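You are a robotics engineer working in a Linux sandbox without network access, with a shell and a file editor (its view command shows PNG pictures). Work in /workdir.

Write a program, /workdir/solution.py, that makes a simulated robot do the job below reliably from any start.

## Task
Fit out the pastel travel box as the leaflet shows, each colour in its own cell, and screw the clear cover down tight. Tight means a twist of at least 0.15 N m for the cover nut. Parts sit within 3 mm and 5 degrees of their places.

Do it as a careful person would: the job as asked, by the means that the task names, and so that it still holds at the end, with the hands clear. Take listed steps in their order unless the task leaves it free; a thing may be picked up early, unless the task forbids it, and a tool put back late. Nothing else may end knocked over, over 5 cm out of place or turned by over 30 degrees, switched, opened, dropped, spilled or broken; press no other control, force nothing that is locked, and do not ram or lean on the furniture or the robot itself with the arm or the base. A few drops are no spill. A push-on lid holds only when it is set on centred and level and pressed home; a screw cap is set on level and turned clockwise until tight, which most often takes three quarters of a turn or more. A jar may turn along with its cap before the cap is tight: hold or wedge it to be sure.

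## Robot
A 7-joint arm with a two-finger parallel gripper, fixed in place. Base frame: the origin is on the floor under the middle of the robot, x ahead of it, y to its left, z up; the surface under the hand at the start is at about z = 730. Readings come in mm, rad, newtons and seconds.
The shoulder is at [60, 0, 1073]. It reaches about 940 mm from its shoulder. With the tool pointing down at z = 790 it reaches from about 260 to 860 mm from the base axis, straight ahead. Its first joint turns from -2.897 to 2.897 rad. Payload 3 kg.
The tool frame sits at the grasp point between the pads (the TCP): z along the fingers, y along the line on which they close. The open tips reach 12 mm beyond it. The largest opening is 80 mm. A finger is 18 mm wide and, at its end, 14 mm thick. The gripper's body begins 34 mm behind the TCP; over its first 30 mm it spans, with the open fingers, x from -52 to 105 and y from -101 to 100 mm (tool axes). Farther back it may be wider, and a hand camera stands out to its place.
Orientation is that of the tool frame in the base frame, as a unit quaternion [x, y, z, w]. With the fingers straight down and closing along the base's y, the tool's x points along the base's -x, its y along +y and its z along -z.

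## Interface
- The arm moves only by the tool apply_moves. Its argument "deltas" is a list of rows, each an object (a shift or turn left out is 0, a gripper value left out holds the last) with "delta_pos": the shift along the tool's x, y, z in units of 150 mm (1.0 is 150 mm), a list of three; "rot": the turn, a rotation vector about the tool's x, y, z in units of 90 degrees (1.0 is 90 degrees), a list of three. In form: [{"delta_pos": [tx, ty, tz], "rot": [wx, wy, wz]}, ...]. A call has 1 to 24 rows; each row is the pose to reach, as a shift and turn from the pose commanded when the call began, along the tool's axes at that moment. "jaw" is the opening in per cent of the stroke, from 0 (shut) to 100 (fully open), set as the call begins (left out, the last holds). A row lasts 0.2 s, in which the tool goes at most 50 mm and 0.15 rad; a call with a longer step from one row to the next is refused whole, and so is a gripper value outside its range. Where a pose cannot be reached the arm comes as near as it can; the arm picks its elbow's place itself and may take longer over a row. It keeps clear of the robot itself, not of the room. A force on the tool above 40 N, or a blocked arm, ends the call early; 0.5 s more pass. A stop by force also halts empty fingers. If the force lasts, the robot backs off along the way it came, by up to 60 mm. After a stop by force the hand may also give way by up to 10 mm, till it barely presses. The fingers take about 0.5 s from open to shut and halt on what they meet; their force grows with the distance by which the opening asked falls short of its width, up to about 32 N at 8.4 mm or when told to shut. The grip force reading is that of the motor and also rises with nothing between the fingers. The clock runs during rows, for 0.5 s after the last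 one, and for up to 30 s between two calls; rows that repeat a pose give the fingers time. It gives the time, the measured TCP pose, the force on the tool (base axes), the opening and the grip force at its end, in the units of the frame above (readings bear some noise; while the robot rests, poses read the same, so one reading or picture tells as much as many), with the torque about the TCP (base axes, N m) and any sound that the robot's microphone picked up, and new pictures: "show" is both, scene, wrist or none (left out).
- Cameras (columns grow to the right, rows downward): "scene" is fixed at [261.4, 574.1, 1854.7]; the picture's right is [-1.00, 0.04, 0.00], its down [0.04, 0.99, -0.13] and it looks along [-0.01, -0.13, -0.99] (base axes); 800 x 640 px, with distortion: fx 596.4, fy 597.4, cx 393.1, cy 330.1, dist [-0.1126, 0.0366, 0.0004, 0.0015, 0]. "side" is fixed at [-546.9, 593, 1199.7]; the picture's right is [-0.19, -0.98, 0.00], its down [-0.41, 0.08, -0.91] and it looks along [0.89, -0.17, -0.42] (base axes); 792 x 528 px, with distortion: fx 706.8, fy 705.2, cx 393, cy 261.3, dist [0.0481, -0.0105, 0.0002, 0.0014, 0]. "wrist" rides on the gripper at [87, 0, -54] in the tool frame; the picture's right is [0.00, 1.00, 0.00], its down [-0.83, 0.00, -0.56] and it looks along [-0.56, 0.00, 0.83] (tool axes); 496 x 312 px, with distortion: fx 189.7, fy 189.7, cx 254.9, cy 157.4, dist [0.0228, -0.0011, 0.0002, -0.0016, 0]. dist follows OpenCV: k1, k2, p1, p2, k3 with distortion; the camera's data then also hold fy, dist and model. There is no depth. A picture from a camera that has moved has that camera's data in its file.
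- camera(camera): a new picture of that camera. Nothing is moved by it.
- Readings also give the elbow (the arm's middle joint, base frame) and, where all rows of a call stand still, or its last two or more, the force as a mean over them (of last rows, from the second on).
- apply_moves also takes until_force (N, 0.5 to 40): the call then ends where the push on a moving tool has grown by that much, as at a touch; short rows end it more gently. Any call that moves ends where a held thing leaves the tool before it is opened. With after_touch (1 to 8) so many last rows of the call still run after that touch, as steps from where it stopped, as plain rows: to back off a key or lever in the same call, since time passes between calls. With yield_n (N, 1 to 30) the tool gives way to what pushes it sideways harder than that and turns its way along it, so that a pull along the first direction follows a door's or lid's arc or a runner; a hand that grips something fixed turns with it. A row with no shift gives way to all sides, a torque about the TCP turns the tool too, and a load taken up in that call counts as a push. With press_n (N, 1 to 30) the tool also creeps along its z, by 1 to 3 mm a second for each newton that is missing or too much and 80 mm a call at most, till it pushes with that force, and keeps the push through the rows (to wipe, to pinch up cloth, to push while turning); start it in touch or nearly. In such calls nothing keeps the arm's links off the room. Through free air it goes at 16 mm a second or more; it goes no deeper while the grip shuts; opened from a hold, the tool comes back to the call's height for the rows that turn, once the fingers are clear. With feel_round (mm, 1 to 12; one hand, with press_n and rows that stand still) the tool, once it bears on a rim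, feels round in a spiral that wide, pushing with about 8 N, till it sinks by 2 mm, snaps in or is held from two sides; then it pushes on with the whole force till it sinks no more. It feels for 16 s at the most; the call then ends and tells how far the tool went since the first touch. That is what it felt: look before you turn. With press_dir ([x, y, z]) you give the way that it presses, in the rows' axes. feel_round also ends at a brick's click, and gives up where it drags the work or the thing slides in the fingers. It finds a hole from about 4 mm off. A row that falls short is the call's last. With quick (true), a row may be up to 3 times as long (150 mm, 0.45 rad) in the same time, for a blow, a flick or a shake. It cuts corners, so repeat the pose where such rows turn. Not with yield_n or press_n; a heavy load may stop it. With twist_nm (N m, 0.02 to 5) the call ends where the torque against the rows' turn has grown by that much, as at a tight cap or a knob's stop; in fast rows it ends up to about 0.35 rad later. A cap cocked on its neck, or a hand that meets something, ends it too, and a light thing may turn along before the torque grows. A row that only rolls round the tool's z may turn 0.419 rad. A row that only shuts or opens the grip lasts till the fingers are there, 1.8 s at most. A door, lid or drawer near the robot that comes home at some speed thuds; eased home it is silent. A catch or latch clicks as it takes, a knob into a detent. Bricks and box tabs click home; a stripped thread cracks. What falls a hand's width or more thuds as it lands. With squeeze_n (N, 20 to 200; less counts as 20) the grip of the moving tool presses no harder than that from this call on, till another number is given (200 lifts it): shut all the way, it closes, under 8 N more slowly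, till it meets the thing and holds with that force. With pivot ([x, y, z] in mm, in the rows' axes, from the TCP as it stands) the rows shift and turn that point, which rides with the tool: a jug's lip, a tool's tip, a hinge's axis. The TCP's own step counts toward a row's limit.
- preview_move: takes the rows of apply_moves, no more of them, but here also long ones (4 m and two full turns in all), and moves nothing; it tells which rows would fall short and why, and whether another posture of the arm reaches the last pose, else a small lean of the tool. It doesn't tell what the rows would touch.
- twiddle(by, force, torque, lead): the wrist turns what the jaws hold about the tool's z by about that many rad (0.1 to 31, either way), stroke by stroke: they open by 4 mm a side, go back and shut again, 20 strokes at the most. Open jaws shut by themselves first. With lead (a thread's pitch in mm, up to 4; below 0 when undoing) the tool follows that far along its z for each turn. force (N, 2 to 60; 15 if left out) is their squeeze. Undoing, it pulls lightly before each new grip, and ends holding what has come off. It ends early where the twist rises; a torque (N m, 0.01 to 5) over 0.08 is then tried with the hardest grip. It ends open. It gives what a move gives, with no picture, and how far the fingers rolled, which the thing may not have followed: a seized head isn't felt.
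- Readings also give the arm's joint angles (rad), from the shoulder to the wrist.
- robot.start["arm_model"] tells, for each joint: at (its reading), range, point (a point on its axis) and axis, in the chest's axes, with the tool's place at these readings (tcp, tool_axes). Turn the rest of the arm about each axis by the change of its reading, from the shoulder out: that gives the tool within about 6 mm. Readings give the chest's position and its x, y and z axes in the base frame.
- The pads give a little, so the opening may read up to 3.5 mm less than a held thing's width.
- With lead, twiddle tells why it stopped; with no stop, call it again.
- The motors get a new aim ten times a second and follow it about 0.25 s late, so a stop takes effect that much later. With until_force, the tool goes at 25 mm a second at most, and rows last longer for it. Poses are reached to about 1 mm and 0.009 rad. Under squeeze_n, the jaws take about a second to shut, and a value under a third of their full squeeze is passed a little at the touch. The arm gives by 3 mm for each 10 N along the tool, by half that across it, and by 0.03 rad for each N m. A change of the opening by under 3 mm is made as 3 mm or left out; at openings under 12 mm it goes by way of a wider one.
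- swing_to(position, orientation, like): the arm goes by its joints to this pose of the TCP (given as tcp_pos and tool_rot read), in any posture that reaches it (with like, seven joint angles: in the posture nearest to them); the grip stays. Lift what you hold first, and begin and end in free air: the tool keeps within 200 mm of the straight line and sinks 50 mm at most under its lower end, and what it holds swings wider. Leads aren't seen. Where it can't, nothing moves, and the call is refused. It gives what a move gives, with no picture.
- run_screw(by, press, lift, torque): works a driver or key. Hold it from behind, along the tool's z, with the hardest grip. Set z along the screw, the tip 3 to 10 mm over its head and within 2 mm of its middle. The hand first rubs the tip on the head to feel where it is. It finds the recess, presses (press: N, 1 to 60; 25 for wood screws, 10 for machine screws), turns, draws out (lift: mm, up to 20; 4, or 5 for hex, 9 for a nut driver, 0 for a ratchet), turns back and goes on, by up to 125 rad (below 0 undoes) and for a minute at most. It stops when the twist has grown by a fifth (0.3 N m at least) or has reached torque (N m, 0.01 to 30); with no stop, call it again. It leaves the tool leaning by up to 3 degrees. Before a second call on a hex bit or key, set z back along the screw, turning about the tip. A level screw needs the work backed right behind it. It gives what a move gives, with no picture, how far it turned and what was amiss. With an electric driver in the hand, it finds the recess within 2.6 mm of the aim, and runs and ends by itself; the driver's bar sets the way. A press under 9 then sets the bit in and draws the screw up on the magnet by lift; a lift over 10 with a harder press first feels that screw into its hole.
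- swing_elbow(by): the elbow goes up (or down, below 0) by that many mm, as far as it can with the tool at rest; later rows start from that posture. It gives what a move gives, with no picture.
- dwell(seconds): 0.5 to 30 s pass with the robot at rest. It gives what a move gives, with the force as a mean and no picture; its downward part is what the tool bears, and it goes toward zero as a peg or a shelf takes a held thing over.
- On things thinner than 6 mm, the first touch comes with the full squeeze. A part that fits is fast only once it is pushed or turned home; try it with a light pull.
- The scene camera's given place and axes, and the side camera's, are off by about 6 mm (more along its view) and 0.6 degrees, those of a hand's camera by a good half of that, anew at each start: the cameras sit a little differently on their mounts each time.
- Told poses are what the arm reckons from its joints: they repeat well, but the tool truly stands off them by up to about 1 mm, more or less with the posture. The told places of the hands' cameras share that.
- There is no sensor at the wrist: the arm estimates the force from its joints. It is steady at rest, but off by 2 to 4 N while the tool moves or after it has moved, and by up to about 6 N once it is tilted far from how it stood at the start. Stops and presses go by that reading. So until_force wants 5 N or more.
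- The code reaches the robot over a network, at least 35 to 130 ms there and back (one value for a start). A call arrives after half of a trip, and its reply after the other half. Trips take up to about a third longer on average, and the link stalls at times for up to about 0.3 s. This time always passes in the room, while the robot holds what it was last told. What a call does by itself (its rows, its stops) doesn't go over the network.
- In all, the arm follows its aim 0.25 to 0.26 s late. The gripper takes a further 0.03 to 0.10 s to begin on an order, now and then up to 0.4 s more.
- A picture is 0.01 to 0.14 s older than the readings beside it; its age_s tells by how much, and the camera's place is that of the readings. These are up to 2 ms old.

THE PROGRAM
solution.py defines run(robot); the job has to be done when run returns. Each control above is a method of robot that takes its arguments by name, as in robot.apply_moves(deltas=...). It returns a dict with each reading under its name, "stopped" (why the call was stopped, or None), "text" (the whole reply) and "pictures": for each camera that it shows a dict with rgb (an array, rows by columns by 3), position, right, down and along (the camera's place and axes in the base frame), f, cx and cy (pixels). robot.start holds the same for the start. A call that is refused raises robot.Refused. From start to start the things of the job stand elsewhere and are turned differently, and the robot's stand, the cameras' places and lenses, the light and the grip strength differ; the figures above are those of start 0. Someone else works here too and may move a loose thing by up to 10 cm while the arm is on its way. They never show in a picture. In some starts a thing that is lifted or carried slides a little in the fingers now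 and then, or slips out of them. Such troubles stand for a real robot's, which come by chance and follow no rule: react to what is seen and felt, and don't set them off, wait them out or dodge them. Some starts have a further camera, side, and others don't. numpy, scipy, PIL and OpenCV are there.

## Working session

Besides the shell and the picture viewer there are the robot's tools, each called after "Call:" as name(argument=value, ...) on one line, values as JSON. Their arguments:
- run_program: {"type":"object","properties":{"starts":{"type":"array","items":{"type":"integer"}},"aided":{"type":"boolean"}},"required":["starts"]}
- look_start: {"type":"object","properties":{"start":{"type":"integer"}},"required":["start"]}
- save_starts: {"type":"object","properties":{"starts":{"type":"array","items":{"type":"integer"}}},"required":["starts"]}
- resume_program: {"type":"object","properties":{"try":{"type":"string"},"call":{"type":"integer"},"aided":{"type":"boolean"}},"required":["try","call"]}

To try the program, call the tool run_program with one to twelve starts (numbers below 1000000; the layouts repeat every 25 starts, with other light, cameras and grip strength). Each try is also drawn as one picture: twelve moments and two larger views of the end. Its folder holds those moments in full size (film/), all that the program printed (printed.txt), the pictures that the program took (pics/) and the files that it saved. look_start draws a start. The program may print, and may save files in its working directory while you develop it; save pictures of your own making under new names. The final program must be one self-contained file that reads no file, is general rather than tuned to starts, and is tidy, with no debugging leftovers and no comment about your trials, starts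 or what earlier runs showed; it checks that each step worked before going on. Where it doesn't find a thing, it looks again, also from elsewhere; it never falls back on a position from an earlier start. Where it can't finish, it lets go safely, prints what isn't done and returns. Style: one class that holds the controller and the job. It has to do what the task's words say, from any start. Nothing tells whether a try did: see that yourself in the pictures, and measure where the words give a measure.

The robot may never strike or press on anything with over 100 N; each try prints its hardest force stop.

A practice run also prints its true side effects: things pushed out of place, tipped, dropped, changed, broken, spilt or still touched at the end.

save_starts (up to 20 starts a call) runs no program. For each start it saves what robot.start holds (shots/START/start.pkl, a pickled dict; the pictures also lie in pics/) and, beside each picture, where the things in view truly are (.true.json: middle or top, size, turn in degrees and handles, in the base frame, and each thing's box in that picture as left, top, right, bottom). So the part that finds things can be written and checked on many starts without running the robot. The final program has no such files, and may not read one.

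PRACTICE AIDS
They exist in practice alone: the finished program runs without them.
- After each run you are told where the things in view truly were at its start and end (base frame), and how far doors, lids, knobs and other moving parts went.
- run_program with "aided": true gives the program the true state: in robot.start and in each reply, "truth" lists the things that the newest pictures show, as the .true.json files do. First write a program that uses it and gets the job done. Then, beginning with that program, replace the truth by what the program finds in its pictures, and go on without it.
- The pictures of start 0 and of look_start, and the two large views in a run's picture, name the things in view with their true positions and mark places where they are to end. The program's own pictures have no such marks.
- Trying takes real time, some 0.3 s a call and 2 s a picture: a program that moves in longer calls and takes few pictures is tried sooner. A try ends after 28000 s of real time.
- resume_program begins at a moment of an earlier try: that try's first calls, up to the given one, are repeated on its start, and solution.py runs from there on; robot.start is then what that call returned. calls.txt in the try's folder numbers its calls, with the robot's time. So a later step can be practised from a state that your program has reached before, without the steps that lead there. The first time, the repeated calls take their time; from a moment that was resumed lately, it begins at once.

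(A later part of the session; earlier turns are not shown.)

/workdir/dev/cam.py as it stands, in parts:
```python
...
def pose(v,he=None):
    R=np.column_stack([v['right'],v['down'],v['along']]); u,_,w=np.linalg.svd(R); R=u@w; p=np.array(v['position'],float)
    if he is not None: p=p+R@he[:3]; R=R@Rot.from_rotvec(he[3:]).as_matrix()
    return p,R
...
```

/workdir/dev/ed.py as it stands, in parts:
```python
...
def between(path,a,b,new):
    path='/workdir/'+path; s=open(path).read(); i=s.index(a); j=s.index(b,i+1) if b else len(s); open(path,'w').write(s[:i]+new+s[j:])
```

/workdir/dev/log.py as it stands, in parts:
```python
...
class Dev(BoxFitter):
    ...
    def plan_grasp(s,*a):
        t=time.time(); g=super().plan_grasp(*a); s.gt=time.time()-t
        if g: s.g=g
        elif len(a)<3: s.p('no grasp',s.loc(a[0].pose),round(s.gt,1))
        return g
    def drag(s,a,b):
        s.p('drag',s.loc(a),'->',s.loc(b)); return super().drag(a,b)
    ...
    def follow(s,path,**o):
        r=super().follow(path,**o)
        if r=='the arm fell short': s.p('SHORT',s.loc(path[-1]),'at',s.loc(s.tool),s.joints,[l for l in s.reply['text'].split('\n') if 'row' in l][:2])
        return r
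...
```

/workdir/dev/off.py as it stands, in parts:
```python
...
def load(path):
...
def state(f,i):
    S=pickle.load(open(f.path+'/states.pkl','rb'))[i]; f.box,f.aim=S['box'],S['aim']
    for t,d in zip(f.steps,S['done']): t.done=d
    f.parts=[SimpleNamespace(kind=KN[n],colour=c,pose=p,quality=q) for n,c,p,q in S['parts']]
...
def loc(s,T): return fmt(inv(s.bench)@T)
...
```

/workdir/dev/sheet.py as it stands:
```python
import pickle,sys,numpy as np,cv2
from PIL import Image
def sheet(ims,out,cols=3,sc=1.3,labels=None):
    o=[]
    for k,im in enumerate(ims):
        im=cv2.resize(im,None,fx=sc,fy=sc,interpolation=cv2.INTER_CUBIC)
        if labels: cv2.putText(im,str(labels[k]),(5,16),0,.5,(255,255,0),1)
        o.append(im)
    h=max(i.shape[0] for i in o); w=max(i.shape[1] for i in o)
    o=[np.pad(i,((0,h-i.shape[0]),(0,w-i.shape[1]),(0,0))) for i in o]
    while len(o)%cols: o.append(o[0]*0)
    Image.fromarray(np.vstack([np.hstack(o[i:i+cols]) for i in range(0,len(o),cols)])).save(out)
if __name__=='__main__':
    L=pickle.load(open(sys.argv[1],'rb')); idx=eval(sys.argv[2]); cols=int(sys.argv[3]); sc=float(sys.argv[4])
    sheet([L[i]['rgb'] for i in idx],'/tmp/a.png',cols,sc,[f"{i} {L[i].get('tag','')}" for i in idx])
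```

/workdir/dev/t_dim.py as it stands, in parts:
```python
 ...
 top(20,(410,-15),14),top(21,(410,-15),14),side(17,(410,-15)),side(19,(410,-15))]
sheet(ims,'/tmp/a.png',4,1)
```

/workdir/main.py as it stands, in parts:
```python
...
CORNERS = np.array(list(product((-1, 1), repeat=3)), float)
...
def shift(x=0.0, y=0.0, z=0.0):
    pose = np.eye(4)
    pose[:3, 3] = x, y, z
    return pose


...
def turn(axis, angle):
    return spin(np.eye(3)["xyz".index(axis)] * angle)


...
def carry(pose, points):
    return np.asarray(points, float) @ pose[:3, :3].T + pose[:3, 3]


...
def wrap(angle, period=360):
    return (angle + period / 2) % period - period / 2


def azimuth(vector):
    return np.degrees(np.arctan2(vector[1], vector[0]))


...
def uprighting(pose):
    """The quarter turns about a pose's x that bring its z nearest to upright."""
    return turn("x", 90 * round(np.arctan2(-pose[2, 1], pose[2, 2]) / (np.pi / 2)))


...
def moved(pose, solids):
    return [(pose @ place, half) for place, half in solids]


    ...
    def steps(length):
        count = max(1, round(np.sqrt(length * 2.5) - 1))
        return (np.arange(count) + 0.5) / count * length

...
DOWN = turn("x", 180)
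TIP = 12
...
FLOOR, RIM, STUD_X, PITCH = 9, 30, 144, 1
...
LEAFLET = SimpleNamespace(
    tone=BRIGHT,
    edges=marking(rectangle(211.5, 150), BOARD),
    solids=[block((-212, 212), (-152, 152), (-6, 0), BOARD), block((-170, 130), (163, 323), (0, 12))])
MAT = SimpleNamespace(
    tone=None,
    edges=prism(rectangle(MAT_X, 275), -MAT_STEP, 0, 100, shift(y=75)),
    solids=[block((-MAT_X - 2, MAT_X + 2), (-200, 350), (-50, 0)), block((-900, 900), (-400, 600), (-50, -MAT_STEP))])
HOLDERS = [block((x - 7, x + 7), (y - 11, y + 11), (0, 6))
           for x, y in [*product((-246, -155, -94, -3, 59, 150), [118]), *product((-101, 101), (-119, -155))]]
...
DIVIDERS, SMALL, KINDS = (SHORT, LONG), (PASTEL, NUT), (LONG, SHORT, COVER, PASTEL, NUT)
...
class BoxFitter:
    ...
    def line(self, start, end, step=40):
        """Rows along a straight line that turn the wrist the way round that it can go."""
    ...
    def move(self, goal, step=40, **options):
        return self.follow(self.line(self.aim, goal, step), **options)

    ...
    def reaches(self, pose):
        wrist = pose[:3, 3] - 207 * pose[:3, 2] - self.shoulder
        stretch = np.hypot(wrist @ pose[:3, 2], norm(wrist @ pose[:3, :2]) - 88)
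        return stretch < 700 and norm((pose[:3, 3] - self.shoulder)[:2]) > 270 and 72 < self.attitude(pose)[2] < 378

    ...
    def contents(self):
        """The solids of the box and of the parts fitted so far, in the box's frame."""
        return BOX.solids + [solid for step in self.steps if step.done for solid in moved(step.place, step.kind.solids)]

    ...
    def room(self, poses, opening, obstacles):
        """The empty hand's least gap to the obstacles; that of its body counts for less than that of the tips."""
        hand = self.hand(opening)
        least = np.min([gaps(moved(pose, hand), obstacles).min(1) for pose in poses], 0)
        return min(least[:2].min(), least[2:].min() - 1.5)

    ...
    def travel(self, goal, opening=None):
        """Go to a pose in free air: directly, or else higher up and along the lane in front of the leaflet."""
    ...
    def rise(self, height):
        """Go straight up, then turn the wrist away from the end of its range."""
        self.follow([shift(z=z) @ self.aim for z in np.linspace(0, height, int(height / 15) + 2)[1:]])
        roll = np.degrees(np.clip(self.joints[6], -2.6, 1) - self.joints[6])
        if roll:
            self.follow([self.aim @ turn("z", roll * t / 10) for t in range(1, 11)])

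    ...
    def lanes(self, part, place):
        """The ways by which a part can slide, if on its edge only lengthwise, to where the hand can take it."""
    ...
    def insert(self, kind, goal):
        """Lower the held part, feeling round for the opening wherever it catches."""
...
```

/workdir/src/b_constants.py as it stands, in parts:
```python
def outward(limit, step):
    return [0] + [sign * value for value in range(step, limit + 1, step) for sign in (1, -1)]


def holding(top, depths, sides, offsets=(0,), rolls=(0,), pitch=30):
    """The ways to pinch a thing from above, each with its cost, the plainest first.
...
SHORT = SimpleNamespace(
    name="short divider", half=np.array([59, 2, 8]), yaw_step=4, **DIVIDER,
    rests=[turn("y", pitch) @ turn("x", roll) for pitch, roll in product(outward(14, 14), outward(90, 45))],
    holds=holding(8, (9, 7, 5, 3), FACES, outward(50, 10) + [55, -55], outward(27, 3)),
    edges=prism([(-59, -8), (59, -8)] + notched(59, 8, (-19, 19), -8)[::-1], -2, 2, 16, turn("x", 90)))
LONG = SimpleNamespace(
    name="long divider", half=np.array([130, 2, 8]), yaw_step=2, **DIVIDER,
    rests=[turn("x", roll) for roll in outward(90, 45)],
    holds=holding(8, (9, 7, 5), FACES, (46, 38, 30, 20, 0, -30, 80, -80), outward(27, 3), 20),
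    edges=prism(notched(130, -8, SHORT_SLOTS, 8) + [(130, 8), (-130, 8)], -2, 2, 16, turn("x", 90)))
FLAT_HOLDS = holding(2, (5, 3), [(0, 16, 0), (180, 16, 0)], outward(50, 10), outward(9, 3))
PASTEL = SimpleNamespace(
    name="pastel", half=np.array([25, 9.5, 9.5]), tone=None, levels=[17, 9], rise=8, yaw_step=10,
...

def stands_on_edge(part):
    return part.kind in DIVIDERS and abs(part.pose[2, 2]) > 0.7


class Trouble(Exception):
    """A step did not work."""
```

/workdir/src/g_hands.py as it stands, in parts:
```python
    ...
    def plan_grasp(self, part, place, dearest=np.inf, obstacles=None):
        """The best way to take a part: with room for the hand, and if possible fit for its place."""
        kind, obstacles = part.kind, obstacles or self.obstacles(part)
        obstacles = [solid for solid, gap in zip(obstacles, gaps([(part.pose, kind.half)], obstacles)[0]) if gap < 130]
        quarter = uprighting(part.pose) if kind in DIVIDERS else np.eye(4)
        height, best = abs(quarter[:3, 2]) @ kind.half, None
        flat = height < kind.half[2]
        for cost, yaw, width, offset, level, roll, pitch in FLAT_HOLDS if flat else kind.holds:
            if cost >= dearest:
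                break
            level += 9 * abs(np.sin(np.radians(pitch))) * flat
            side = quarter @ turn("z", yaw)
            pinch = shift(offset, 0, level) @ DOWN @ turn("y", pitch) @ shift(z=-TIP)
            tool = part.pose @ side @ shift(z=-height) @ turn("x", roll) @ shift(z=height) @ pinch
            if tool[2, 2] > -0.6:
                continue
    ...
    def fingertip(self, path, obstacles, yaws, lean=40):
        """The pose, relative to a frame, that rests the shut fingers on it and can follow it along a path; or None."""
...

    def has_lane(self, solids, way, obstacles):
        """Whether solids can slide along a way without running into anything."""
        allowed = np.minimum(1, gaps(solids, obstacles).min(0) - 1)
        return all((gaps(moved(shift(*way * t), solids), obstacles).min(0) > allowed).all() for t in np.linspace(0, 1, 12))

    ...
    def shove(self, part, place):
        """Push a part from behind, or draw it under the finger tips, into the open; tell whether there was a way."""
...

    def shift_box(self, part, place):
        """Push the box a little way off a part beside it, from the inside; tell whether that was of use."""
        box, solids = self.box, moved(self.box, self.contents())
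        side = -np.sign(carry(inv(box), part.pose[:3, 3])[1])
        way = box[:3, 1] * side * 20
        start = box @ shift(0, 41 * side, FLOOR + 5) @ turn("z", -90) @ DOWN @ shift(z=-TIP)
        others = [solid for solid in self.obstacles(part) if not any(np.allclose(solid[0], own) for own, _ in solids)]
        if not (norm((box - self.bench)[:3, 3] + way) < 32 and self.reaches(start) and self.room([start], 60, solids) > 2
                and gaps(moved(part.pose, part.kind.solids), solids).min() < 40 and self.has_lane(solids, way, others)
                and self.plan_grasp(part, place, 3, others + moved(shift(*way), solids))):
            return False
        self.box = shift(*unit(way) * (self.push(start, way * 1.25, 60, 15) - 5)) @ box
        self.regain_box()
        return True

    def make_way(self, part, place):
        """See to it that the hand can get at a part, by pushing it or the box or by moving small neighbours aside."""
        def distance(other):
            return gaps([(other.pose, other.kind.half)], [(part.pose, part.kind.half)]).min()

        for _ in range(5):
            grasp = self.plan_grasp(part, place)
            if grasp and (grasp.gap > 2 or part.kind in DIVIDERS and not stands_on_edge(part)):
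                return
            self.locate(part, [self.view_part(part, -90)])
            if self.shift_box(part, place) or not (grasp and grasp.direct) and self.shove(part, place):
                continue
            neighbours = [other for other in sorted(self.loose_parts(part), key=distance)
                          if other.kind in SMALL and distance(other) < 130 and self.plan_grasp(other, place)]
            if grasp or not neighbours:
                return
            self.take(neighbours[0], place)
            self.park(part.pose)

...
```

```bash
cd /workdir; cat src/d_vision.py; cat dev/log.py; cat dev/fault.py dev/fault2.py; cat dev/rs.sh; cat dev/off.py; cat dev/ed.py; cat dev/mk.sh
```

```text
    # ---- the cameras ----

    def view_of(self, picture, on_hand):
        pose = shift(*picture["position"])
        axes = np.column_stack([picture["right"], picture["down"], picture["along"]])
        pose[:3, :3] = Rotation.from_matrix(axes).as_matrix()
        return SimpleNamespace(
            image=cv2.GaussianBlur(picture["rgb"].astype(np.float32), (0, 0), 0.6), pose=pose, tool=self.tool,
            focal=np.array([picture["f"], picture.get("fy", picture["f"])]), on_hand=on_hand,
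            centre=np.array([picture["cx"], picture["cy"]]), distortion=picture.get("dist", [0] * 5),
            fingers=moved(self.tool, [(pose, half + 1) for pose, half in self.hand(self.width)[:4]]) * on_hand)

    def look(self, camera="wrist"):
        return self.view_of(self.robot.camera(camera=camera)["pictures"][camera], camera == "wrist")

    def eye(self, view):
        return view.pose @ self.lens if view.on_hand else view.pose

    @staticmethod
    def project(view, points):
        """Pixels of points given in the camera's frame."""
        x, y = (np.clip(points[..., k] / np.maximum(points[..., 2], 1), -2, 2) for k in (0, 1))
        k1, k2, p1, p2, k3 = view.distortion
        r = np.minimum(x * x + y * y, 3)
        gain = 1 + r * (k1 + r * (k2 + r * k3))
        return view.centre + view.focal * np.stack([x * gain + 2 * p1 * x * y + p2 * (r + 2 * x * x),
                                                    y * gain + p1 * (r + 2 * y * y) + 2 * p2 * x * y], -1)

    def sight(self, view, points, solids=()):
        """The pixels of points, and which of them the view shows."""
        eye = self.eye(view)
        pixels = self.project(view, carry(inv(eye), points))
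        inside = ((pixels > 2) & (pixels < np.array(view.image.shape[1::-1]) - 3)).all(-1)
        opaque = [solid for solid in solids if solid[1] is not COVER.half]
        inside[inside] = ~hidden(eye[:3, 3], points[inside], view.fingers + opaque)
        return pixels, inside

    @staticmethod
    def sample(view, pixels):
        return cv2.remap(view.image, pixels.astype(np.float32), None, cv2.INTER_LINEAR, None, cv2.BORDER_REPLICATE)

    def plan_view(self, view, plane, xs, ys, solids=()):
        """The picture redrawn on a plane, and where that is valid."""
        x, y = np.meshgrid(xs, ys)
        pixels, valid = self.sight(view, carry(plane, np.dstack([x, y, 0 * x])), solids)
        return self.sample(view, pixels), valid

    def colours(self, views, plane, half):
        """The colours that the views show on a patch of a plane."""
        shown = [self.plan_view(view, plane, *(np.linspace(-h, h, 9) for h in half)) for view in views]
        return np.concatenate([image[valid] for image, valid in shown] + [np.full((1, 3), 100)])

    def probe(self, kind, pose, view, solids, spread, radius):
        """Search a view across each visible edge of a model.

        For every sample it gives how its pixel moves with the unknowns, and a table of the nearest
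        edge in the picture, and of that edge's strength, for each quarter pixel of such a move.
        """
        eye = self.eye(view)
        edges, camera = kind.edges, inv(eye) @ pose
        exposure = np.einsum("nfk,nk->nf", edges[:, 4:], inv(camera)[:3, 3] - edges[:, 0])
        facing = exposure > 0
        outline, sharp = facing.sum(1) == 1, (edges[:, 4] * edges[:, 5]).sum(1) < 0.5
        bulge = np.einsum("nf,nfk->nk", np.where(outline[:, None], abs(exposure[:, ::-1]), 1), edges[:, 4:])
        points = edges[:, 0] + getattr(kind, "rounding", 0) * unit(bulge)
        pixels, seen = self.sight(view, carry(pose, points), [*solids, *moved(pose, getattr(kind, "core", []))])
        ends = self.project(view, carry(camera, points[:, None] + edges[:, 1:4])) - pixels[:, None]
        along = unit(ends[:, 0])
        across = along[:, ::-1] * [-1, 1]
        widths = np.einsum("nfk,nk->nf", ends[:, 1:], across) * facing
        seen &= (outline | facing.all(1) & sharp) & ~(facing & (abs(widths) < 2.2)).any(1) | outline & ~sharp & seen
        if seen.sum() < 4:
            return None
        points, pixels, along, across = points[seen], pixels[seen], along[seen], across[seen]
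        inward = np.sign(widths.sum(1))[seen] * outline[seen]

        slopes = []
        for k in np.flatnonzero(spread):
            step = np.eye(12)[k] * spread[k] / 100
            change = self.project(view, carry(inv(nudge(step[6:])) @ camera @ nudge(step), points)) - pixels
            slopes.append(100 * (change * across).sum(1))

        offsets = np.arange(-4 * radius - 3, 4 * radius + 4) / 4
        lines = pixels[:, None] + offsets[:, None] * across[:, None]
        profile = sum(self.sample(view, lines + k * along[:, None]) for k in (-1, 0, 1)) / 3
        rise = cv2.GaussianBlur(profile[:, 6:] - profile[:, :-6], (7, 1), 1.5)
        grey = rise.mean(2)
        contrast = np.sqrt(grey ** 2 + 3 * ((rise - grey[..., None]) ** 2).sum(2))
        strength = contrast / (contrast + 0.08 * (profile[:, 3:-3].mean(2) + 30))
        if kind.tone is not None:
            strength *= np.where(inward[:, None] * (rise @ kind.tone) < 0, 0.4, 1)
        peaks = (contrast == maximum_filter(contrast, (1, 7))) & (strength > 0.25)
        peaks[:, [0, -1]] = False
        index = np.arange(peaks.shape[1])
        before = np.maximum.accumulate(np.where(peaks, index, -999), 1)
        after = np.minimum.accumulate(np.where(peaks, index, 999)[:, ::-1], 1)[:, ::-1]
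        nearest = np.where(index - before < after - index, before, after)
        return np.transpose(slopes), nearest / 4 - radius, np.take_along_axis(strength, nearest.clip(0, index[-1]), 1)

    def fit(self, kind, pose, views, spread, solids=(), starts=150, lens=(0,) * 6):
        """Move a model till its edges lie on those in the views; give its pose and how well they agree.

        The spread tells how far off the pose may be along and about its own axes. With a spread for
        the lens, the hand camera's mounting is corrected along with it.
        """
        spread = np.r_[spread, lens].astype(float)
        free = spread > 0
        origin, mount, found, quality = pose, self.lens, np.zeros(free.sum()), 0
        nearest = min(norm(self.eye(view)[:3, 3] - pose[:3, 3]) / view.focal[0] for view in views)
        size = norm(kind.edges[:, 0], axis=1).max()
        wide = int(np.clip(2 * (spread[:3].max() + size * np.radians(spread[3:].max())) / nearest, 5, 40))
        for radius, count in ((wide, starts), (6, starts // 4), (4, 1)):
            probes = [p for view in views if (p := self.probe(kind, pose, view, solids, spread, radius))]
            if not probes:
                return origin, 0
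            slopes, targets, strengths = (np.concatenate(column) for column in zip(*probes))
            squares = (slopes[:, :, None] * slopes[:, None]).reshape(len(slopes), -1)
            steps = self.random.normal(size=(max(count, 1), len(found))) * radius / wide
            steps[0] = 0
            for blur in (3, 2, 2, 1.4, 1, 1, 0.7, 0.7):
                moves = steps @ slopes.T
                cells = np.arange(len(slopes)), np.clip((moves + radius) * 4 + 0.5, 0, 8 * radius).astype(int)
                misses = targets[cells] - moves
                weights = strengths[cells] * np.exp(-0.5 * (misses / blur) ** 2)
                normal = (weights @ squares).reshape(len(steps), len(found), -1) + 2 * np.eye(len(found))
                pull = (weights * misses) @ slopes - 2 * (found + steps)
                steps += np.linalg.solve(normal, pull[..., None])[..., 0]
            best = np.argmax(weights.mean(1) - 0.004 * ((found + steps) ** 2).sum(1))
            found, quality = found + steps[best], weights[best].mean()
            step = np.zeros(12)
            step[free] = found * spread[free]
            pose, self.lens = origin @ nudge(step), mount @ nudge(step[6:])
        return pose, quality

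    # ---- the box and the leaflet ----

    def spot_box(self, view):
        """The best match in a view for a brown frame, round a pale floor while it is empty: its score and pose."""
        cell = 5
        xs, ys = np.arange(-600, 1100, cell), np.arange(-1100, 1100, cell)
        ground = TABLE_Z + MAT_STEP if self.bench is None else self.bench[2, 3]
        image, valid = self.plan_view(view, shift(z=ground + RIM - 3), xs, ys)
        logs = np.log(image / self.white + 15)
        warmth, light = logs @ WARM, logs.mean(2)
        x, y = np.meshgrid(*[np.arange(-40, 41) * cell] * 2)
        best = (-np.inf, None)
        for yaw in range(0, 180, 5):
            u, v = abs(carry(turn("z", -yaw), np.dstack([x, y, 0 * x])).transpose(2, 0, 1)[:2])
            well, body, margin = (u < 124) & (v < 52), (u < 160) & (v < 68), (u < 180) & (v < 88)
            cues = ([(warmth.clip(0.05, 0.35), margin & ~well, body)] if self.steps[0].done
                    else [(warmth, margin, body & ~well), (light, body, well)])
            score = 0
            for channel, area, mark in cues:
                pattern, area = area * (mark - mark[area].mean()) / mark[area].std() / area.sum(), area / area.sum()
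                mean, square, match = (cv2.filter2D(a.astype(np.float32), -1, k) for a, k in
                                       ((channel, area), (channel ** 2, area), (channel, pattern)))
                score = score + match / np.sqrt(np.maximum(square - mean ** 2, 0) + 0.01) / len(cues)
            score *= cv2.filter2D(valid.astype(np.float32), -1, body / body.sum()) > 0.8
            row, column = np.unravel_index(score.argmax(), score.shape)
            if score.max() > best[0]:
                best = (score.max(), shift(xs[column], ys[row], ground) @ turn("z", yaw))
        return best



import pickle, time, traceback
np.set_printoptions(precision=1,suppress=True,linewidth=200)
class Dev(BoxFitter):
    def __init__(s,robot):
        s.log=[]; s.tag=''; s.t0=time.time(); s.time=0; s.calls=0; s.dbg=open('dbg.txt','w',buffering=1); s.states=[]; s.depth=0; super().__init__(robot); s.calls=0
    def p(s,*a): print(f'{s.calls:4d} {s.time:6.1f}',' '*s.depth,*a,file=s.dbg)
    def note(s,r):
        s.time=r['time_s']; s.reply=r; s.calls+=1; super().note(r); getattr(s,'ws',[]).append(s.width)
        snd=[l for l in r['text'].split('\n') if 'sound' in l.lower()]
        if s.bench is not None and (r['stopped'] or snd or 'strokes' in r): s.p('STOP' if r['stopped'] else 'note',s.inb(s.tool),'F',s.box[:3,:3].T@s.force,'w',s.width,(r['stopped'] or '')[:90],snd or '',r.get('fingers rolled',''))
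        return r
    def look(s,camera='wrist'):
        o=s.robot.camera(camera=camera); s.calls+=1; p=o['pictures'][camera]; v=s.view_of(p,camera=='wrist'); v.n=len(s.log)
        s.log.append(dict(p,tool=s.tool,width=s.width,cam=camera,tag=s.tag,truth=o.get('truth'),time=s.time,box=s.box,grip=s.grip,held=s.held and s.held.kind.name,done=[t.done for t in s.steps])); return v
    def fmt(s,L): return f"[{L[0,3]:.1f} {L[1,3]:.1f} {L[2,3]:.1f} | {azimuth(L[:3,0]):.1f} p{np.degrees(np.arcsin(np.clip(L[2,0],-1,1))):.1f} r{np.degrees(np.arctan2(L[2,1],abs(L[2,2]))):.1f}{' v'*int(L[2,2]<0)}]"
    def loc(s,T): return s.fmt(inv(s.bench)@T)
    def inb(s,T): return s.fmt(inv(s.box)@T)
    def save(s):
        pickle.dump(dict(log=s.log,box=s.box,bench=s.bench,lens=s.lens,white=s.white,start={k:v for k,v in s.robot.start.items() if k!='pictures'}),open('log.pkl','wb'))
    def snap(s):
        s.states.append(dict(call=s.calls,box=s.box,bench=s.bench,lens=s.lens,white=s.white,aim=s.aim,done=[t.done for t in s.steps],parts=[(p.kind.name,p.colour,p.pose,p.quality) for p in s.parts]))
        pickle.dump(s.states,open('states.pkl','wb'))
    def fit(s,kind,pose,views,*a,**k):
        r=super().fit(kind,pose,views,*a,**k); s.q0=getattr(s,'q',0); s.q=r[1]; return r
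    def settle(s,g):
        e=inv(g)@s.tool; c=s.calls; super().settle(g)
        if s.calls>c and (norm(e[:3,3])>2 or abs(s.joints[2])>.6): s.p('settle',s.loc(g),e[:3,3],rotation_of(e),s.joints)
    def find_box(s):
        super().find_box(); s.p('box',s.loc(s.box),'lens',s.lens[:3,3],rotation_of(s.lens))
    def push(s,a,way,*o):
        s.p('push',s.loc(a),s.bench[:3,:3].T@way); r=super().push(a,way,*o); s.p('pushed',round(r,1)); return r
    def survey(s,*a):
        s.tag='survey'; super().survey(*a); s.p('survey',len(s.parts),'to pic',len(s.log)-1)
        for p in s.parts: s.p('   ',p.colour or p.kind.name,round(p.quality,2),s.loc(p.pose))
    def plan_grasp(s,*a):
        t=time.time(); g=super().plan_grasp(*a); s.gt=time.time()-t
        if g: s.g=g
        elif len(a)<3: s.p('no grasp',s.loc(a[0].pose),round(s.gt,1))
        return g
    def drag(s,a,b):
        s.p('drag',s.loc(a),'->',s.loc(b)); return super().drag(a,b)
    def locate(s,part,views):
        try: super().locate(part,views)
        finally: s.p('locate',[v.n for v in views],part.colour or '',s.loc(part.pose),round(part.quality,2))
    def take(s,part,place):
        s.tag='take'
        try: return super().take(part,place)
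        finally:
            if hasattr(s,'g'): s.p('take',s.loc(s.g.tool),f'gap {s.g.gap:.1f} cost {s.g.cost:.1f} direct {s.g.direct} t {s.gt:.1f} w {s.width}',s.fmt(s.grip) if s.held else '')
    def fit_box(s,pose,view,spread):
        p,q=super().fit_box(pose,view,spread); s.p('box',[view.n],s.fmt(inv(s.box)@p),round(s.q0,2),round(s.q,2),'LOW'*int(q<.3)); return p,q
    def measure_grip(s,view,*a):
        r=super().measure_grip(view,*a); s.p('grip',view.n,s.fmt(s.grip),round(s.q0,2),round(s.q,2),round(r,1)); return r
    def present(s,step):
        s.tag='present'; g=super().present(step); s.p('goal',s.inb(g),'off',s.fmt(inv(g)@s.tool)); return g
    def wrench(s,w):
        s.ws=[]; a=s.inb(s.tool); j=s.joints[6]; r=super().wrench(w); s.p('wrench',r,a,*s.ws,'j7',round(j,1),round(s.joints[6],1),'F',s.force); return r
    def press(s,*a):
        r=super().press(*a); s.p('proud',round(r,1)); return r
    def deviation(s,step):
        s.tag='inspect'; r=np.eye(4)
        try: r=super().deviation(step); return r
        finally: s.p('inspect',len(s.log)-1,s.fmt(r),round(s.q,2),step.colour or '')
    def spot_in_cell(s,*a):
        r=super().spot_in_cell(*a); s.q=r[0]; return r
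    def follow(s,path,**o):
        r=super().follow(path,**o)
        if r=='the arm fell short': s.p('SHORT',s.loc(path[-1]),'at',s.loc(s.tool),s.joints,[l for l in s.reply['text'].split('\n') if 'row' in l][:2])
        return r
    def restore(s,S):
        s.box,s.bench,s.lens,s.white,s.aim=(np.array(S[k]) for k in ('box','bench','lens','white','aim'))
        for t,d in zip(s.steps,S['done']): t.done=d
        s.parts=[SimpleNamespace(kind=[k for k in KINDS if k.name==n][0],colour=c,pose=np.array(p),quality=q) for n,c,p,q in S['parts']]
    def unwind(s):
        j=s.joints; super().unwind()
        if abs(j[2])>1.2: s.p('UNWIND',j,s.joints)
    def set_down(s,pose):
        s.p('set down',s.loc(pose)); super().set_down(pose)
    def install(s,step):
        s.snap(); s.p('==',s.steps.index(step) if False else [t is step for t in s.steps].index(True),step.colour or step.kind.name,f'real {time.time()-s.t0:.0f}'); s.depth=2
        try: super().install(step)
        except Trouble as t: s.p('TROUBLE',t); raise
        finally: s.depth=0
    def regain_box(s):
        b=s.box; super().regain_box(); s.p('regain',len(s.log)-1,s.fmt(inv(b)@s.box))
    def let_go(s):
        s.p('== recover'); s.tag='recover'
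        try: super().let_go()
        except Trouble as t: s.p('TROUBLE',t); raise
def run(robot):
    s=Dev(robot)
    try: s.work()
    except Exception: s.p(traceback.format_exc()); raise
    finally: s.save(); print('done',sum(t.done for t in s.steps),'real',round(time.time()-s.t0))

class Faulty(Dev):
    def __init__(s,robot):
        super().__init__(robot)
        r=s.rng=np.random.default_rng(int(robot.start['pictures']['scene']['rgb'].sum()))
        s.faults={int(r.integers(0,5)):'drop', int(r.integers(5,9)):'part', int(r.integers(9,13)):'box', int(r.integers(13,17)):'drop', 17:r.choice(['drop','none']), int(r.integers(18,20)):'drop'}
    def idx(s,step): return [t is step for t in s.steps].index(True)
    def install(s,step):
        k=s.faults.get(s.idx(step)); a=s.rng.uniform(0,2*np.pi); d=s.rng.uniform(20,90)
        if k in('part','box'):
            del s.faults[s.idx(step)]; s.p('FAULT',k,round(d))
            if k=='part': p=s.choose(step); p.pose=shift(d*np.cos(a),d*np.sin(a))@p.pose@turn('z',s.rng.uniform(-30,30))
            else: s.box=s.box@shift(d*np.cos(a),.6*d*np.sin(a))@turn('z',s.rng.uniform(-10,10))
        super().install(step)
    def present(s,step):
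        if s.faults.get(s.idx(step))=='drop':
            del s.faults[s.idx(step)]
            goal=shift(z=step.kind.entry+50)@s.seat(step.kind,s.grip,step.place)
            line=s.line(shift(z=max(0,goal[2,3]-s.aim[2,3]-10))@s.aim,goal,10)
            near=[p for p in line if (abs(carry(inv(s.box),p[:3,3])[:2])<(175,85)).all()] if s.rng.random()<.6 else line
            s.travel(near[s.rng.integers(len(near))]); s.p('FAULT drop',s.inb(s.tool@s.grip))
            s.set_jaws(s.width+8); s.set_jaws(0); raise Trouble('dropped')
        return super().present(step)
def run(robot):
    s=Faulty(robot)
    try: s.work()
    except Exception: s.p(traceback.format_exc()); raise
    finally: s.save(); print('done',sum(t.done for t in s.steps),'real',round(time.time()-s.t0))

ATTEMPTS=4
class Faulty2(Faulty):
    def __init__(s,robot):
        super().__init__(robot); s.faults={k:'drop' for k in (0,1,2,3,4)}
def run(robot):
    s=Faulty2(robot)
    try:
        s.persist(s.find_box); s.persist(s.survey)
        for step in s.steps[:5]: s.persist(s.install,step)
    except Exception: s.p(traceback.format_exc()[-150:].replace('\n',' '))
    finally: s.save(); print('done',sum(t.done for t in s.steps),'real',round(time.time()-s.t0))
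#!/bin/bash
# rs.sh run index 'python statements using s'
cd /workdir; python dev/st.py $1 $2 > /tmp/state.py; printf 'def JOB(s):\n    %s\n' "$3" >> /tmp/state.py; dev/mk.sh dev/log.py /tmp/state.py dev/x9.py; python -c "import solution"
import sys,pickle,json,glob,time; sys.path.insert(0,'/workdir'); sys.path.insert(0,'/workdir/dev')
from main import *
from sheet import sheet
np.set_printoptions(precision=1,suppress=True,linewidth=200)
KN={k.name:k for k in KINDS}
def load(path):
    if not path.startswith('/'): path='/workdir/runs/'+path
    D=pickle.load(open(path+'/log.pkl','rb')); f=BoxFitter(SimpleNamespace(start=D['start'])); f.path=path
    f.box,f.bench,f.lens=D['box'],D['bench'],D['lens']; V=[]; f.aim=f.tool
    if 'leaflet' in D: f.bench=D['leaflet']@shift(19.3,-152.6)
    for i,l in enumerate(D['log']):
        f.tool=l['tool']; f.width=l['width']; v=f.view_of(l,l['cam']=='wrist'); v.tag=l['tag']; v.truth=l['truth']; v.n=i; v.rgb=l['rgb']; v.l=l; V.append(v)
    f.D=D
    if 'white' in D: f.white=D['white']
    else: w=np.median(f.colours(V[2:12],f.box@shift(z=9),(110,35)),0); f.white=w/w.mean()
    return f,V
def state(f,i):
    S=pickle.load(open(f.path+'/states.pkl','rb'))[i]; f.box,f.aim=S['box'],S['aim']
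    for t,d in zip(f.steps,S['done']): t.done=d
    f.parts=[SimpleNamespace(kind=KN[n],colour=c,pose=p,quality=q) for n,c,p,q in S['parts']]
def at(f,v):
    f.tool=f.aim=v.l['tool']; f.width=v.l['width']; f.box=v.l['box']; f.grip=v.l['grip']; f.held=v.l['held'] and SimpleNamespace(kind=KN[v.l['held']],colour=None)
    for t,d in zip(f.steps,v.l['done']): t.done=d
def truths(V):
    T=[]
    for v in V:
        for t in v.truth or []:
            if not any(u['name']==t['name'] and norm(np.subtract(u['centre'],t['centre']))<8 for u in T): T.append(t)
    return T
def fmt(L): return f"[{L[0,3]:.1f} {L[1,3]:.1f} {L[2,3]:.1f} | {azimuth(L[:3,0]):.1f} p{np.degrees(np.arcsin(np.clip(L[2,0],-1,1))):.1f} r{np.degrees(np.arctan2(L[2,1],abs(L[2,2]))):.1f}]"
def loc(s,T): return fmt(inv(s.bench)@T)
def draw(f,v,items,sc=2):
    im=cv2.resize(v.rgb,None,fx=sc,fy=sc,interpolation=cv2.INTER_CUBIC)
    for kind,pose in items:
        e=kind.edges; c=inv(pose)@f.eye(v); fa=(np.einsum("nfk,nk->nf", e[:, 4:], c[:3, 3] - e[:, 0]) > 0).any(1)
        px,ok=f.sight(v,carry(pose,e[:,0]))
        for p in px[ok&fa]: cv2.circle(im,tuple(np.round(((p+.5)*sc-.5)*16).astype(int)),10,(0,255,0),-1,cv2.LINE_AA,4)
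    return im
RUNS={int(p.split('start')[1]):p for p in sorted(glob.glob('/workdir/runs/009_*')+glob.glob('/workdir/runs/010_*'))}
def sub(path,old,new,n=1):
    path='/workdir/'+path; s=open(path).read(); assert old in s,(path,old); open(path,'w').write(s.replace(old,new) if n==0 else s.replace(old,new,n))
def between(path,a,b,new):
    path='/workdir/'+path; s=open(path).read(); i=s.index(a); j=s.index(b,i+1) if b else len(s); open(path,'w').write(s[:i]+new+s[j:])
#!/bin/bash
# mk.sh [dev files...] : builds main.py from src and solution.py = main + dev files
cd /workdir; cat src/*.py > main.py; cat main.py "$@" > solution.py
```

```bash
cd /workdir; dev/mk.sh; cat > /tmp/v1.py <<'E'
import sys; sys.path.insert(0,'/workdir/dev')
from off import *
ims=[]
for run,i in (('068_start0',3),('068_start2',3),('068_start3',3),('068_start5',1),('068_start6',2),('068_start1',8)):
    f,V=load(run); state(f,i)
    im=np.full((260,660,3),255,np.uint8)
    def poly(pose,half,c):
        p=carry(inv(f.bench)@pose,CORNERS*half)[:,:2]; p=np.c_[p[:,0]*.6+350,150-p[:,1]*.6]
        cv2.polylines(im,[cv2.convexHull(np.int32(p))],True,c,1)
    for p,h in moved(f.bench,MAT.solids[:1]+HOLDERS+LEAFLET.solids[:1])+moved(f.box,f.contents()): poly(p,h,(120,120,120))
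    for p in f.parts: poly(p.pose,p.kind.half,(0,0,255) if p.kind in DIVIDERS else (200,0,0))
    cv2.putText(im,run,(5,15),0,.5,(0,0,0)); ims.append(im)
    print(run,loc(f,f.box),[loc(f,p.pose) for p in f.parts if p.kind in DIVIDERS], 'robot',carry(inv(f.bench),f.shoulder))
cv2.imwrite('/tmp/a.png',np.vstack([np.hstack(ims[k:k+2]) for k in (0,2,4)]))
E
python /tmp/v1.py
```

```text
068_start0 [-0.4 -0.9 0.0 | -0.2 p0.0 r0.0] ['[-0.8 -155.8 8.3 | -0.2 p-0.1 r-0.2]', '[-0.6 -119.9 7.9 | -0.1 p-0.0 r-0.1]', '[92.4 82.2 3.2 | 7.6 p-0.0 r89.2]', '[-432.1 101.9 6.4 | 171.0 p-6.8 r-2.0]'] robot [  12.4 -545.2  334.6]
068_start2 [-0.1 -0.5 0.0 | -0.1 p0.0 r0.0] ['[-0.2 -155.5 8.4 | -0.1 p-0.1 r-0.2]', '[-0.0 -119.5 8.2 | -0.1 p-0.1 r-0.2]', '[93.9 83.7 2.8 | 5.2 p-0.5 r89.1]', '[-158.7 91.3 3.4 | 169.1 p0.6 r-87.3]'] robot [   4.8 -552.1  334.5]
068_start3 [-0.4 -0.3 0.0 | -0.1 p0.0 r0.0] ['[59.4 -173.1 8.7 | 172.6 p0.0 r0.3]', '[-158.4 -116.1 8.5 | 176.9 p-0.0 r0.1]', '[-306.4 144.9 8.3 | 75.9 p0.0 r0.0]', '[-43.8 83.6 3.3 | 171.0 p-0.3 r-89.7]'] robot [  11.5 -545.   334.5]
068_start5 [-0.3 -0.8 0.0 | -0.2 p0.0 r0.0] ['[-0.3 -119.4 7.9 | -0.2 p-0.0 r-0.1]', '[-0.6 -155.5 8.1 | -0.4 p-0.1 r-0.2]', '[-431.3 133.0 0.6 | 64.8 p4.3 r-86.3]', '[-306.4 117.2 8.9 | 31.0 p-0.0 r0.1]', '[40.6 93.1 6.8 | 15.3 p0.6 r81.8]'] robot [  52.  -541.1  334.4]
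068_start6 [-0.1 0.2 0.0 | -0.0 p0.0 r0.0] ['[0.1 -119.2 8.9 | -0.0 p-0.0 r-0.2]', '[-0.0 -155.4 8.7 | -0.1 p-0.1 r-0.2]', '[-330.7 151.5 8.4 | 153.7 p-0.0 r-0.1]', '[-48.0 83.6 3.4 | 6.6 p-0.4 r86.0]'] robot [  12.4 -547.7  335.1]
068_start1 [1.0 0.6 0.0 | 0.2 p0.0 r0.0] ['[63.0 -181.8 9.3 | 0.3 p-0.1 r-0.2]', '[0.1 -99.6 3.2 | 0.1 p-0.1 r87.8]'] robot [  10.8 -543.1  335.6]
```

View /tmp/a.png

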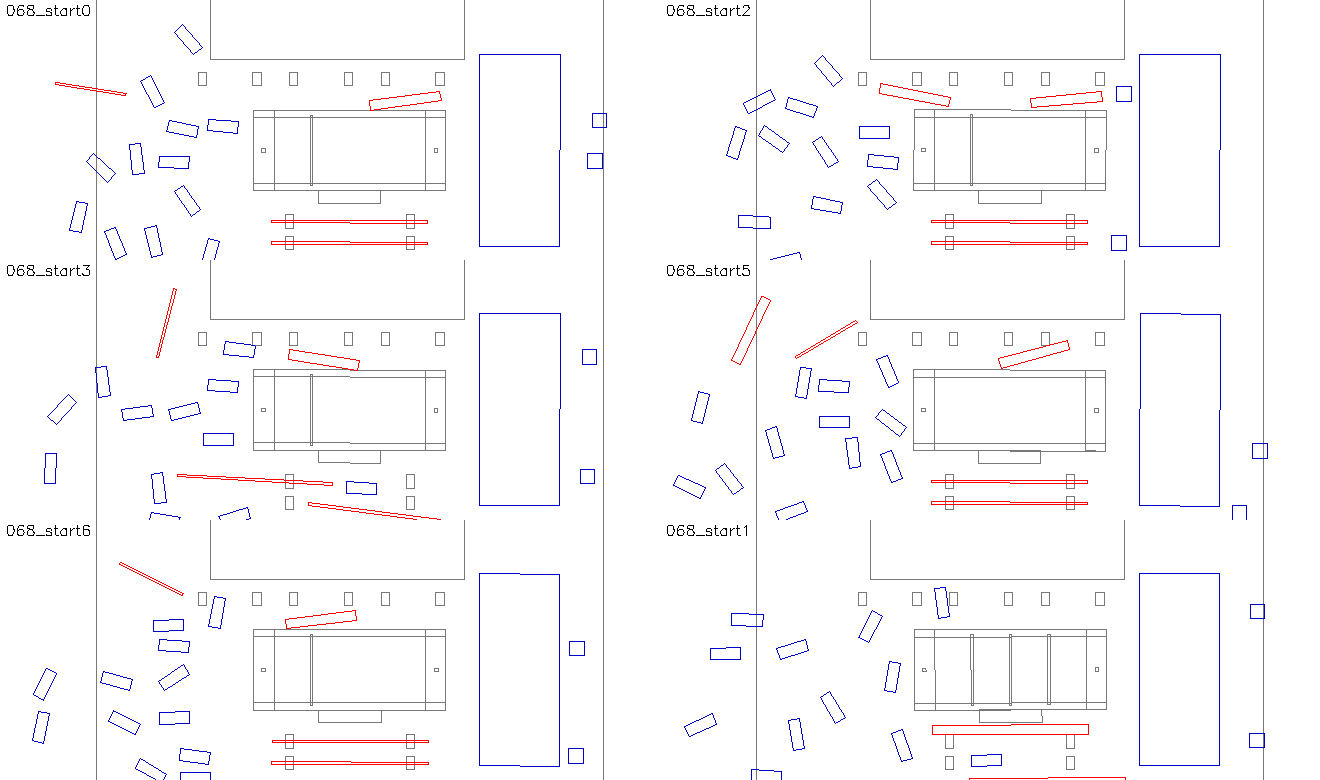

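```bash
cd /workdir; cp -r src /tmp/src_pre_drawout; cat > /tmp/e.py <<'E'
import sys; sys.path.insert(0,'dev'); from ed import *
sub('src/b_constants.py','''FLAT_HOLDS = holding(2, (5, 3), [(0, 16, 0), (180, 16, 0)], outward(50, 10), outward(9, 3))
''','''for _kind, _offsets in ((SHORT, outward(50, 10)), (LONG, outward(120, 20))):
    _kind.flat_holds = holding(2, (5, 3), [(0, 16, 0), (180, 16, 0)], _offsets, outward(9, 3))
''')
sub('src/g_hands.py','in FLAT_HOLDS if flat','in kind.flat_holds if flat')
sub('src/b_constants.py','''def stands_on_edge(part):
    return part.kind in DIVIDERS and abs(part.pose[2, 2]) > 0.7
''','''def stands_on_edge(part):
    return part.kind in DIVIDERS and abs(part.pose[2, 2]) > 0.7


def lies_flat(part):
    return part.kind in DIVIDERS and not stands_on_edge(part)
''')
between('src/g_hands.py','    def drag(','    def has_lane','''    def drag(self, start, *stops):
        """Press lightly on a part with the shut fingers at one tool pose, and take it along through others."""
        self.travel(shift(z=28) @ start, opening=0)
        self.move(shift(z=10) @ start)
        self.move(shift(z=-4) @ start, 2, until_force=5)
        sunk = shift(z=self.tool[2, 3] - start[2, 3] - 2.5)
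        path = [row for a, b in zip((start, *stops), stops) for row in self.line(a, b, 1 + norm((b - a)[:3, 3]) / 50)]
        self.follow([sunk @ row for row in [start] * 2 + path + [stops[-1]] * 2])
        self.rise(28)

''')
sub('src/g_hands.py','''    def shift_box(''','''    def draw_out(self, part, place):
        """Draw a flat divider from behind the box, along the wall and round a corner; tell whether there was a way."""
        kind, obstacles, seen = part.kind, self.obstacles(part), inv(self.box) @ part.pose
        x, y, z = seen[:3, 3]
        if not (lies_flat(part) and y > 70 and abs(x) < 200):
            return False
        top = self.box @ shift(x, y, z + 2) @ turn("z", wrap(azimuth(seen[:3, 0]), 180))
        lying = inv(top) @ part.pose
        for out, side in product((49, 75), (1, -1) if x > 0 else (-1, 1)):
            corner = self.box @ shift(160 * side, 69, z + 2) @ turn("z", -600 * side / kind.half[0])
            stops = [self.box @ shift(along, 81, z + 2) for along in (x, side * (170 - kind.half[0]))]
            stops.append(corner @ shift(side * (out - kind.half[0]), 8.5))
            touch = self.fingertip([top] + stops, obstacles, (90, 270))
            if (touch is not None
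                    and self.has_lane(moved(stops[0] @ lying, kind.solids), (stops[2] - stops[0])[:3, 3], obstacles)
                    and self.plan_grasp(SimpleNamespace(kind=kind, pose=stops[2] @ lying), place, 10, obstacles)):
                self.drag(*(stop @ touch for stop in [top] + stops))
                part.pose = stops[2] @ lying
                return True
        return False

    def shift_box(''')
sub('src/g_hands.py','''and self.plan_grasp(part, place, 3, others + moved(shift(*way), solids))):''','''and self.plan_grasp(part, place, 3 + 7 * lies_flat(part), others + moved(shift(*way), solids))):''')
sub('src/g_hands.py','''(grasp.gap > 2 or part.kind in DIVIDERS and not stands_on_edge(part))''','''(grasp.gap > 2 or lies_flat(part))''')
sub('src/g_hands.py','''            if self.shift_box(part, place) or not (grasp and grasp.direct) and self.shove(part, place):
''','''            if (self.draw_out(part, place) or self.shift_box(part, place)
                    or not (grasp and grasp.direct) and self.shove(part, place)):
''')
sub('dev/log.py','''    def drag(s,a,b):
        s.p('drag',s.loc(a),'->',s.loc(b)); return super().drag(a,b)''','''    def drag(s,a,*b):
        s.p('drag',s.loc(a),'->',s.loc(b[-1])); return super().drag(a,*b)''')
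E
python /tmp/e.py; dev/mk.sh; cat > /tmp/v2.py <<'E'
import sys; sys.path.insert(0,'/workdir/dev')
from off import *
for run,i in (('068_start0',3),('068_start2',3),('068_start3',3),('068_start5',1),('068_start6',2),('068_start1',8)):
    f,V=load(run); state(f,i); f.width=40
    f.drag=lambda *s: print('  drag',[loc(f,x) for x in s])
    f.push=lambda s,w,*a: print('  push',loc(f,s),w) or 25
    f.regain_box=lambda:None
    for p in f.parts:
        if lies_flat(p):
            t=time.time(); print(run,loc(f,p.pose)); place=f.steps[0 if p.kind is SHORT else 3].place
            g=f.plan_grasp(p,place); print('  grasp',g and g.cost)
            if not g:
                r=f.draw_out(p,place) or f.shift_box(p,place); g=f.plan_grasp(p,place); print('  ',r,g and (g.cost,g.gap,loc(f,g.tool)),round(time.time()-t,1))
E
python /tmp/v2.py
```

```text
068_start0 [92.4 82.2 3.2 | 7.6 p-0.0 r89.2]
  grasp None
  drag ['[91.5 88.9 18.6 | 97.6 p10.0 r0.0]', '[92.4 86.6 18.6 | 89.8 p10.0 r0.0]', '[110.8 86.6 18.6 | 89.8 p10.0 r0.0]', '[152.7 84.5 18.6 | 79.7 p10.0 r0.0]']
   True (np.float64(7.454444762160115), np.float64(1.8192950205802028), '[190.8 70.8 14.2 | -10.3 p-0.0 r0.8]') 7.0
068_start2 [93.9 83.7 2.8 | 5.2 p-0.5 r89.1]
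  grasp None
   False None 6.7
068_start2 [-158.7 91.3 3.4 | 169.1 p0.6 r-87.3]
  grasp None
   False None 4.4
068_start3 [-43.8 83.6 3.3 | 171.0 p-0.3 r-89.7]
  grasp None
  drag ['[-42.7 90.3 18.7 | 81.0 p10.0 r0.0]', '[-43.8 87.6 18.7 | 89.9 p10.0 r0.0]', '[110.8 87.3 18.7 | 89.9 p10.0 r0.0]', '[152.7 85.2 18.7 | 79.7 p10.0 r0.0]']
   True (np.float64(6.65571073282588), np.float64(2.3496981947270683), '[190.7 71.3 14.5 | -10.3 p0.3 r-0.3]') 8.0
068_start5 [-431.3 133.0 0.6 | 64.8 p4.3 r-86.3]
  grasp 8.048102557545985
068_start5 [40.6 93.1 6.8 | 15.3 p0.6 r81.8]
  grasp None
  drag ['[40.6 93.1 20.8 | -74.7 p0.0 r0.0]', '[40.5 80.1 20.8 | -90.2 p0.0 r0.0]', '[111.0 79.8 20.8 | -90.2 p0.0 r0.0]', '[151.7 77.8 20.8 | -100.4 p0.0 r0.0]']
   True (np.float64(5.2550542116834045), np.float64(3.131968709432339), '[190.9 70.5 16.2 | -10.4 p0.6 r-2.2]') 8.4
068_start6 [-48.0 83.6 3.4 | 6.6 p-0.4 r86.0]
  grasp None
  drag ['[-48.8 90.3 18.8 | 96.6 p10.0 r0.0]', '[-48.0 87.9 18.8 | 90.0 p10.0 r0.0]', '[-111.0 88.0 18.8 | 90.0 p10.0 r0.0]', '[-152.9 86.0 18.8 | 100.2 p10.0 r0.0]']
   True (np.float64(7.355228717531203), np.float64(2.2201439435417427), '[-183.2 73.8 16.0 | 10.3 p9.6 r1.0]') 8.7
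068_start1 [0.1 -99.6 3.2 | 0.1 p-0.1 r87.8]
  grasp None
   False None 7.3
```

```bash
cd /workdir; cat > /tmp/v3.py <<'E'
import sys; sys.path.insert(0,'/workdir/dev')
from off import *
f,V=load('068_start1'); state(f,8); f.width=40; self=f
part=[p for p in f.parts if lies_flat(p)][0]; place=f.steps[3].place
box, solids = self.box, moved(self.box, self.contents())
side = -np.sign(carry(inv(box), part.pose[:3, 3])[1])
way = box[:3, 1] * side * 20
start = box @ shift(0, 41 * side, FLOOR + 5) @ turn("z", -90) @ DOWN @ shift(z=-TIP)
others = [solid for solid in self.obstacles(part) if not any(np.allclose(solid[0], own) for own, _ in solids)]
print(norm((box - self.bench)[:3, 3] + way),self.reaches(start),self.room([start], 60, solids),self.has_lane(solids, way, others))
for p in f.parts: print(p.colour or p.kind.name, loc(f,p.pose))
g=self.plan_grasp(part, place, 100, others + moved(shift(*way), solids)); print(g and (g.cost,g.gap,loc(f,g.tool)))
print([ (w,s) for w,s in f.lanes(part,place)])
E
python /tmp/v3.py
```

```text
20.623837308687882 True 4.9999999999999565 False
long divider [63.0 -181.8 9.3 | 0.3 p-0.1 r-0.2]
long divider [0.1 -99.6 3.2 | 0.1 p-0.1 r87.8]
cover [282.3 0.3 3.3 | 90.1 p-0.1 r-0.0]
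teal [-232.0 72.3 9.5 | 62.1 p-0.0 r0.1]
brown [-405.6 -178.0 10.5 | -3.2 p0.7 r-7.1]
purple [-113.2 112.0 9.8 | 98.6 p0.1 r0.1]
green [-196.1 -11.6 9.6 | 79.9 p0.0 r0.0]
black [-356.0 -107.9 10.0 | 100.3 p-0.0 r0.0]
orange [-38.8 -150.9 9.7 | 2.0 p-0.0 r-0.1]
yellow [-361.7 34.1 9.9 | 17.5 p-0.0 r0.0]
red [-295.2 -62.3 10.0 | 121.5 p-0.0 r0.0]
blue [-473.6 27.1 1.1 | 1.4 p-0.0 r0.0]
pink [-515.1 -92.2 0.8 | 25.1 p-0.1 r0.0]
white [-180.1 -126.3 9.7 | 108.7 p-0.1 r0.0]
grey [-438.1 83.3 6.1 | -2.5 p10.4 r1.1]
nut [411.5 -117.7 7.4 | 0.0 p0.0 r0.0]
nut [412.2 97.2 6.8 | 0.0 p0.0 r-0.0]
(np.float64(6.765032542448092), np.float64(1.860922210548722), '[0.1 -99.3 14.2 | 0.1 p-0.1 r0.8]')
[]
```

```bash
cd /workdir; cat > /tmp/e.py <<'E'
import sys; sys.path.insert(0,'dev'); from ed import *
sub('src/g_hands.py','shift(160 * side, 69, z + 2)','shift(160 * side, 69, 5)')
sub('src/g_hands.py','shift(along, 81, z + 2)','shift(along, 81, 5)')
sub('src/g_hands.py','''        lying = inv(top) @ part.pose
''','''        lying = shift(z=-2) @ turn("z", azimuth((inv(top) @ part.pose)[:3, 0])) @ inv(uprighting(part.pose))
''')
E
python /tmp/e.py; dev/mk.sh; python /tmp/v2.py | grep -v drag; cat dev/st.py dev/x9.py dev/last.sh; dev/rs.sh 068_start0 3 's.aim=s.tool.copy(); s.persist(s.install,s.steps[1])'
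```

```text
068_start0 [92.4 82.2 3.2 | 7.6 p-0.0 r89.2]
  grasp None
   True (np.float64(7.175823252417139), np.float64(2.0), '[190.8 70.7 14.0 | -10.3 p0.0 r0.0]') 6.6
068_start2 [93.9 83.7 2.8 | 5.2 p-0.5 r89.1]
  grasp None
   False None 9.0
068_start2 [-158.7 91.3 3.4 | 169.1 p0.6 r-87.3]
  grasp None
   False None 6.0
068_start3 [-43.8 83.6 3.3 | 171.0 p-0.3 r-89.7]
  grasp None
   True (np.float64(7.175915772493712), np.float64(2.0), '[190.8 71.4 14.0 | -10.3 p0.0 r0.0]') 6.3
068_start5 [-431.3 133.0 0.6 | 64.8 p4.3 r-86.3]
  grasp 8.048102557545985
068_start5 [40.6 93.1 6.8 | 15.3 p0.6 r81.8]
  grasp None
  push [-0.4 -41.8 26.0 | -90.2 p0.0 r0.0] [-25.   -0.4  -0. ]
   True (np.float64(7.357429031332161), np.float64(1.9738838365744265), '[48.5 93.4 19.1 | 13.9 p10.5 r-8.3]') 6.5
068_start6 [-48.0 83.6 3.4 | 6.6 p-0.4 r86.0]
  grasp None
   True (np.float64(7.161992947714664), np.float64(2.0), '[-191.1 72.3 14.0 | 10.2 p0.0 r0.0]') 8.8
068_start1 [0.1 -99.6 3.2 | 0.1 p-0.1 r87.8]
  grasp None
   False None 6.6
# st.py run index -> prints STATE=... for a resume
import sys,pickle,numpy as np
S=pickle.load(open('/workdir/runs/'+sys.argv[1]+'/states.pkl','rb'))[int(sys.argv[2])]
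def c(x):
    if isinstance(x,np.ndarray): return x.tolist()
    if isinstance(x,(list,tuple)): return [c(y) for y in x]
    if isinstance(x,np.generic): return x.item()
    return x
print('\nSTATE=',{k:c(v) for k,v in S.items()}); print('call',S['call'],'done',sum(S['done']),file=sys.stderr)

def run(robot):
    s=Dev(robot); s.restore(STATE)
    try: JOB(s)
    except Exception: s.p(traceback.format_exc()[-200:].replace('\n',' ')); print('failed')
    finally: s.save()
#!/bin/bash
d=$(ls -d /workdir/runs/* | tail -1); echo $d; sed 's/stopped in row \([0-9]*\): the force on the tool changed.*/row \1/; s/^.\{12\}//' $d/dbg.txt | grep -v "${1:-XXX}" | cut -c1-140 | head -${2:-60}call 233 done 1
```

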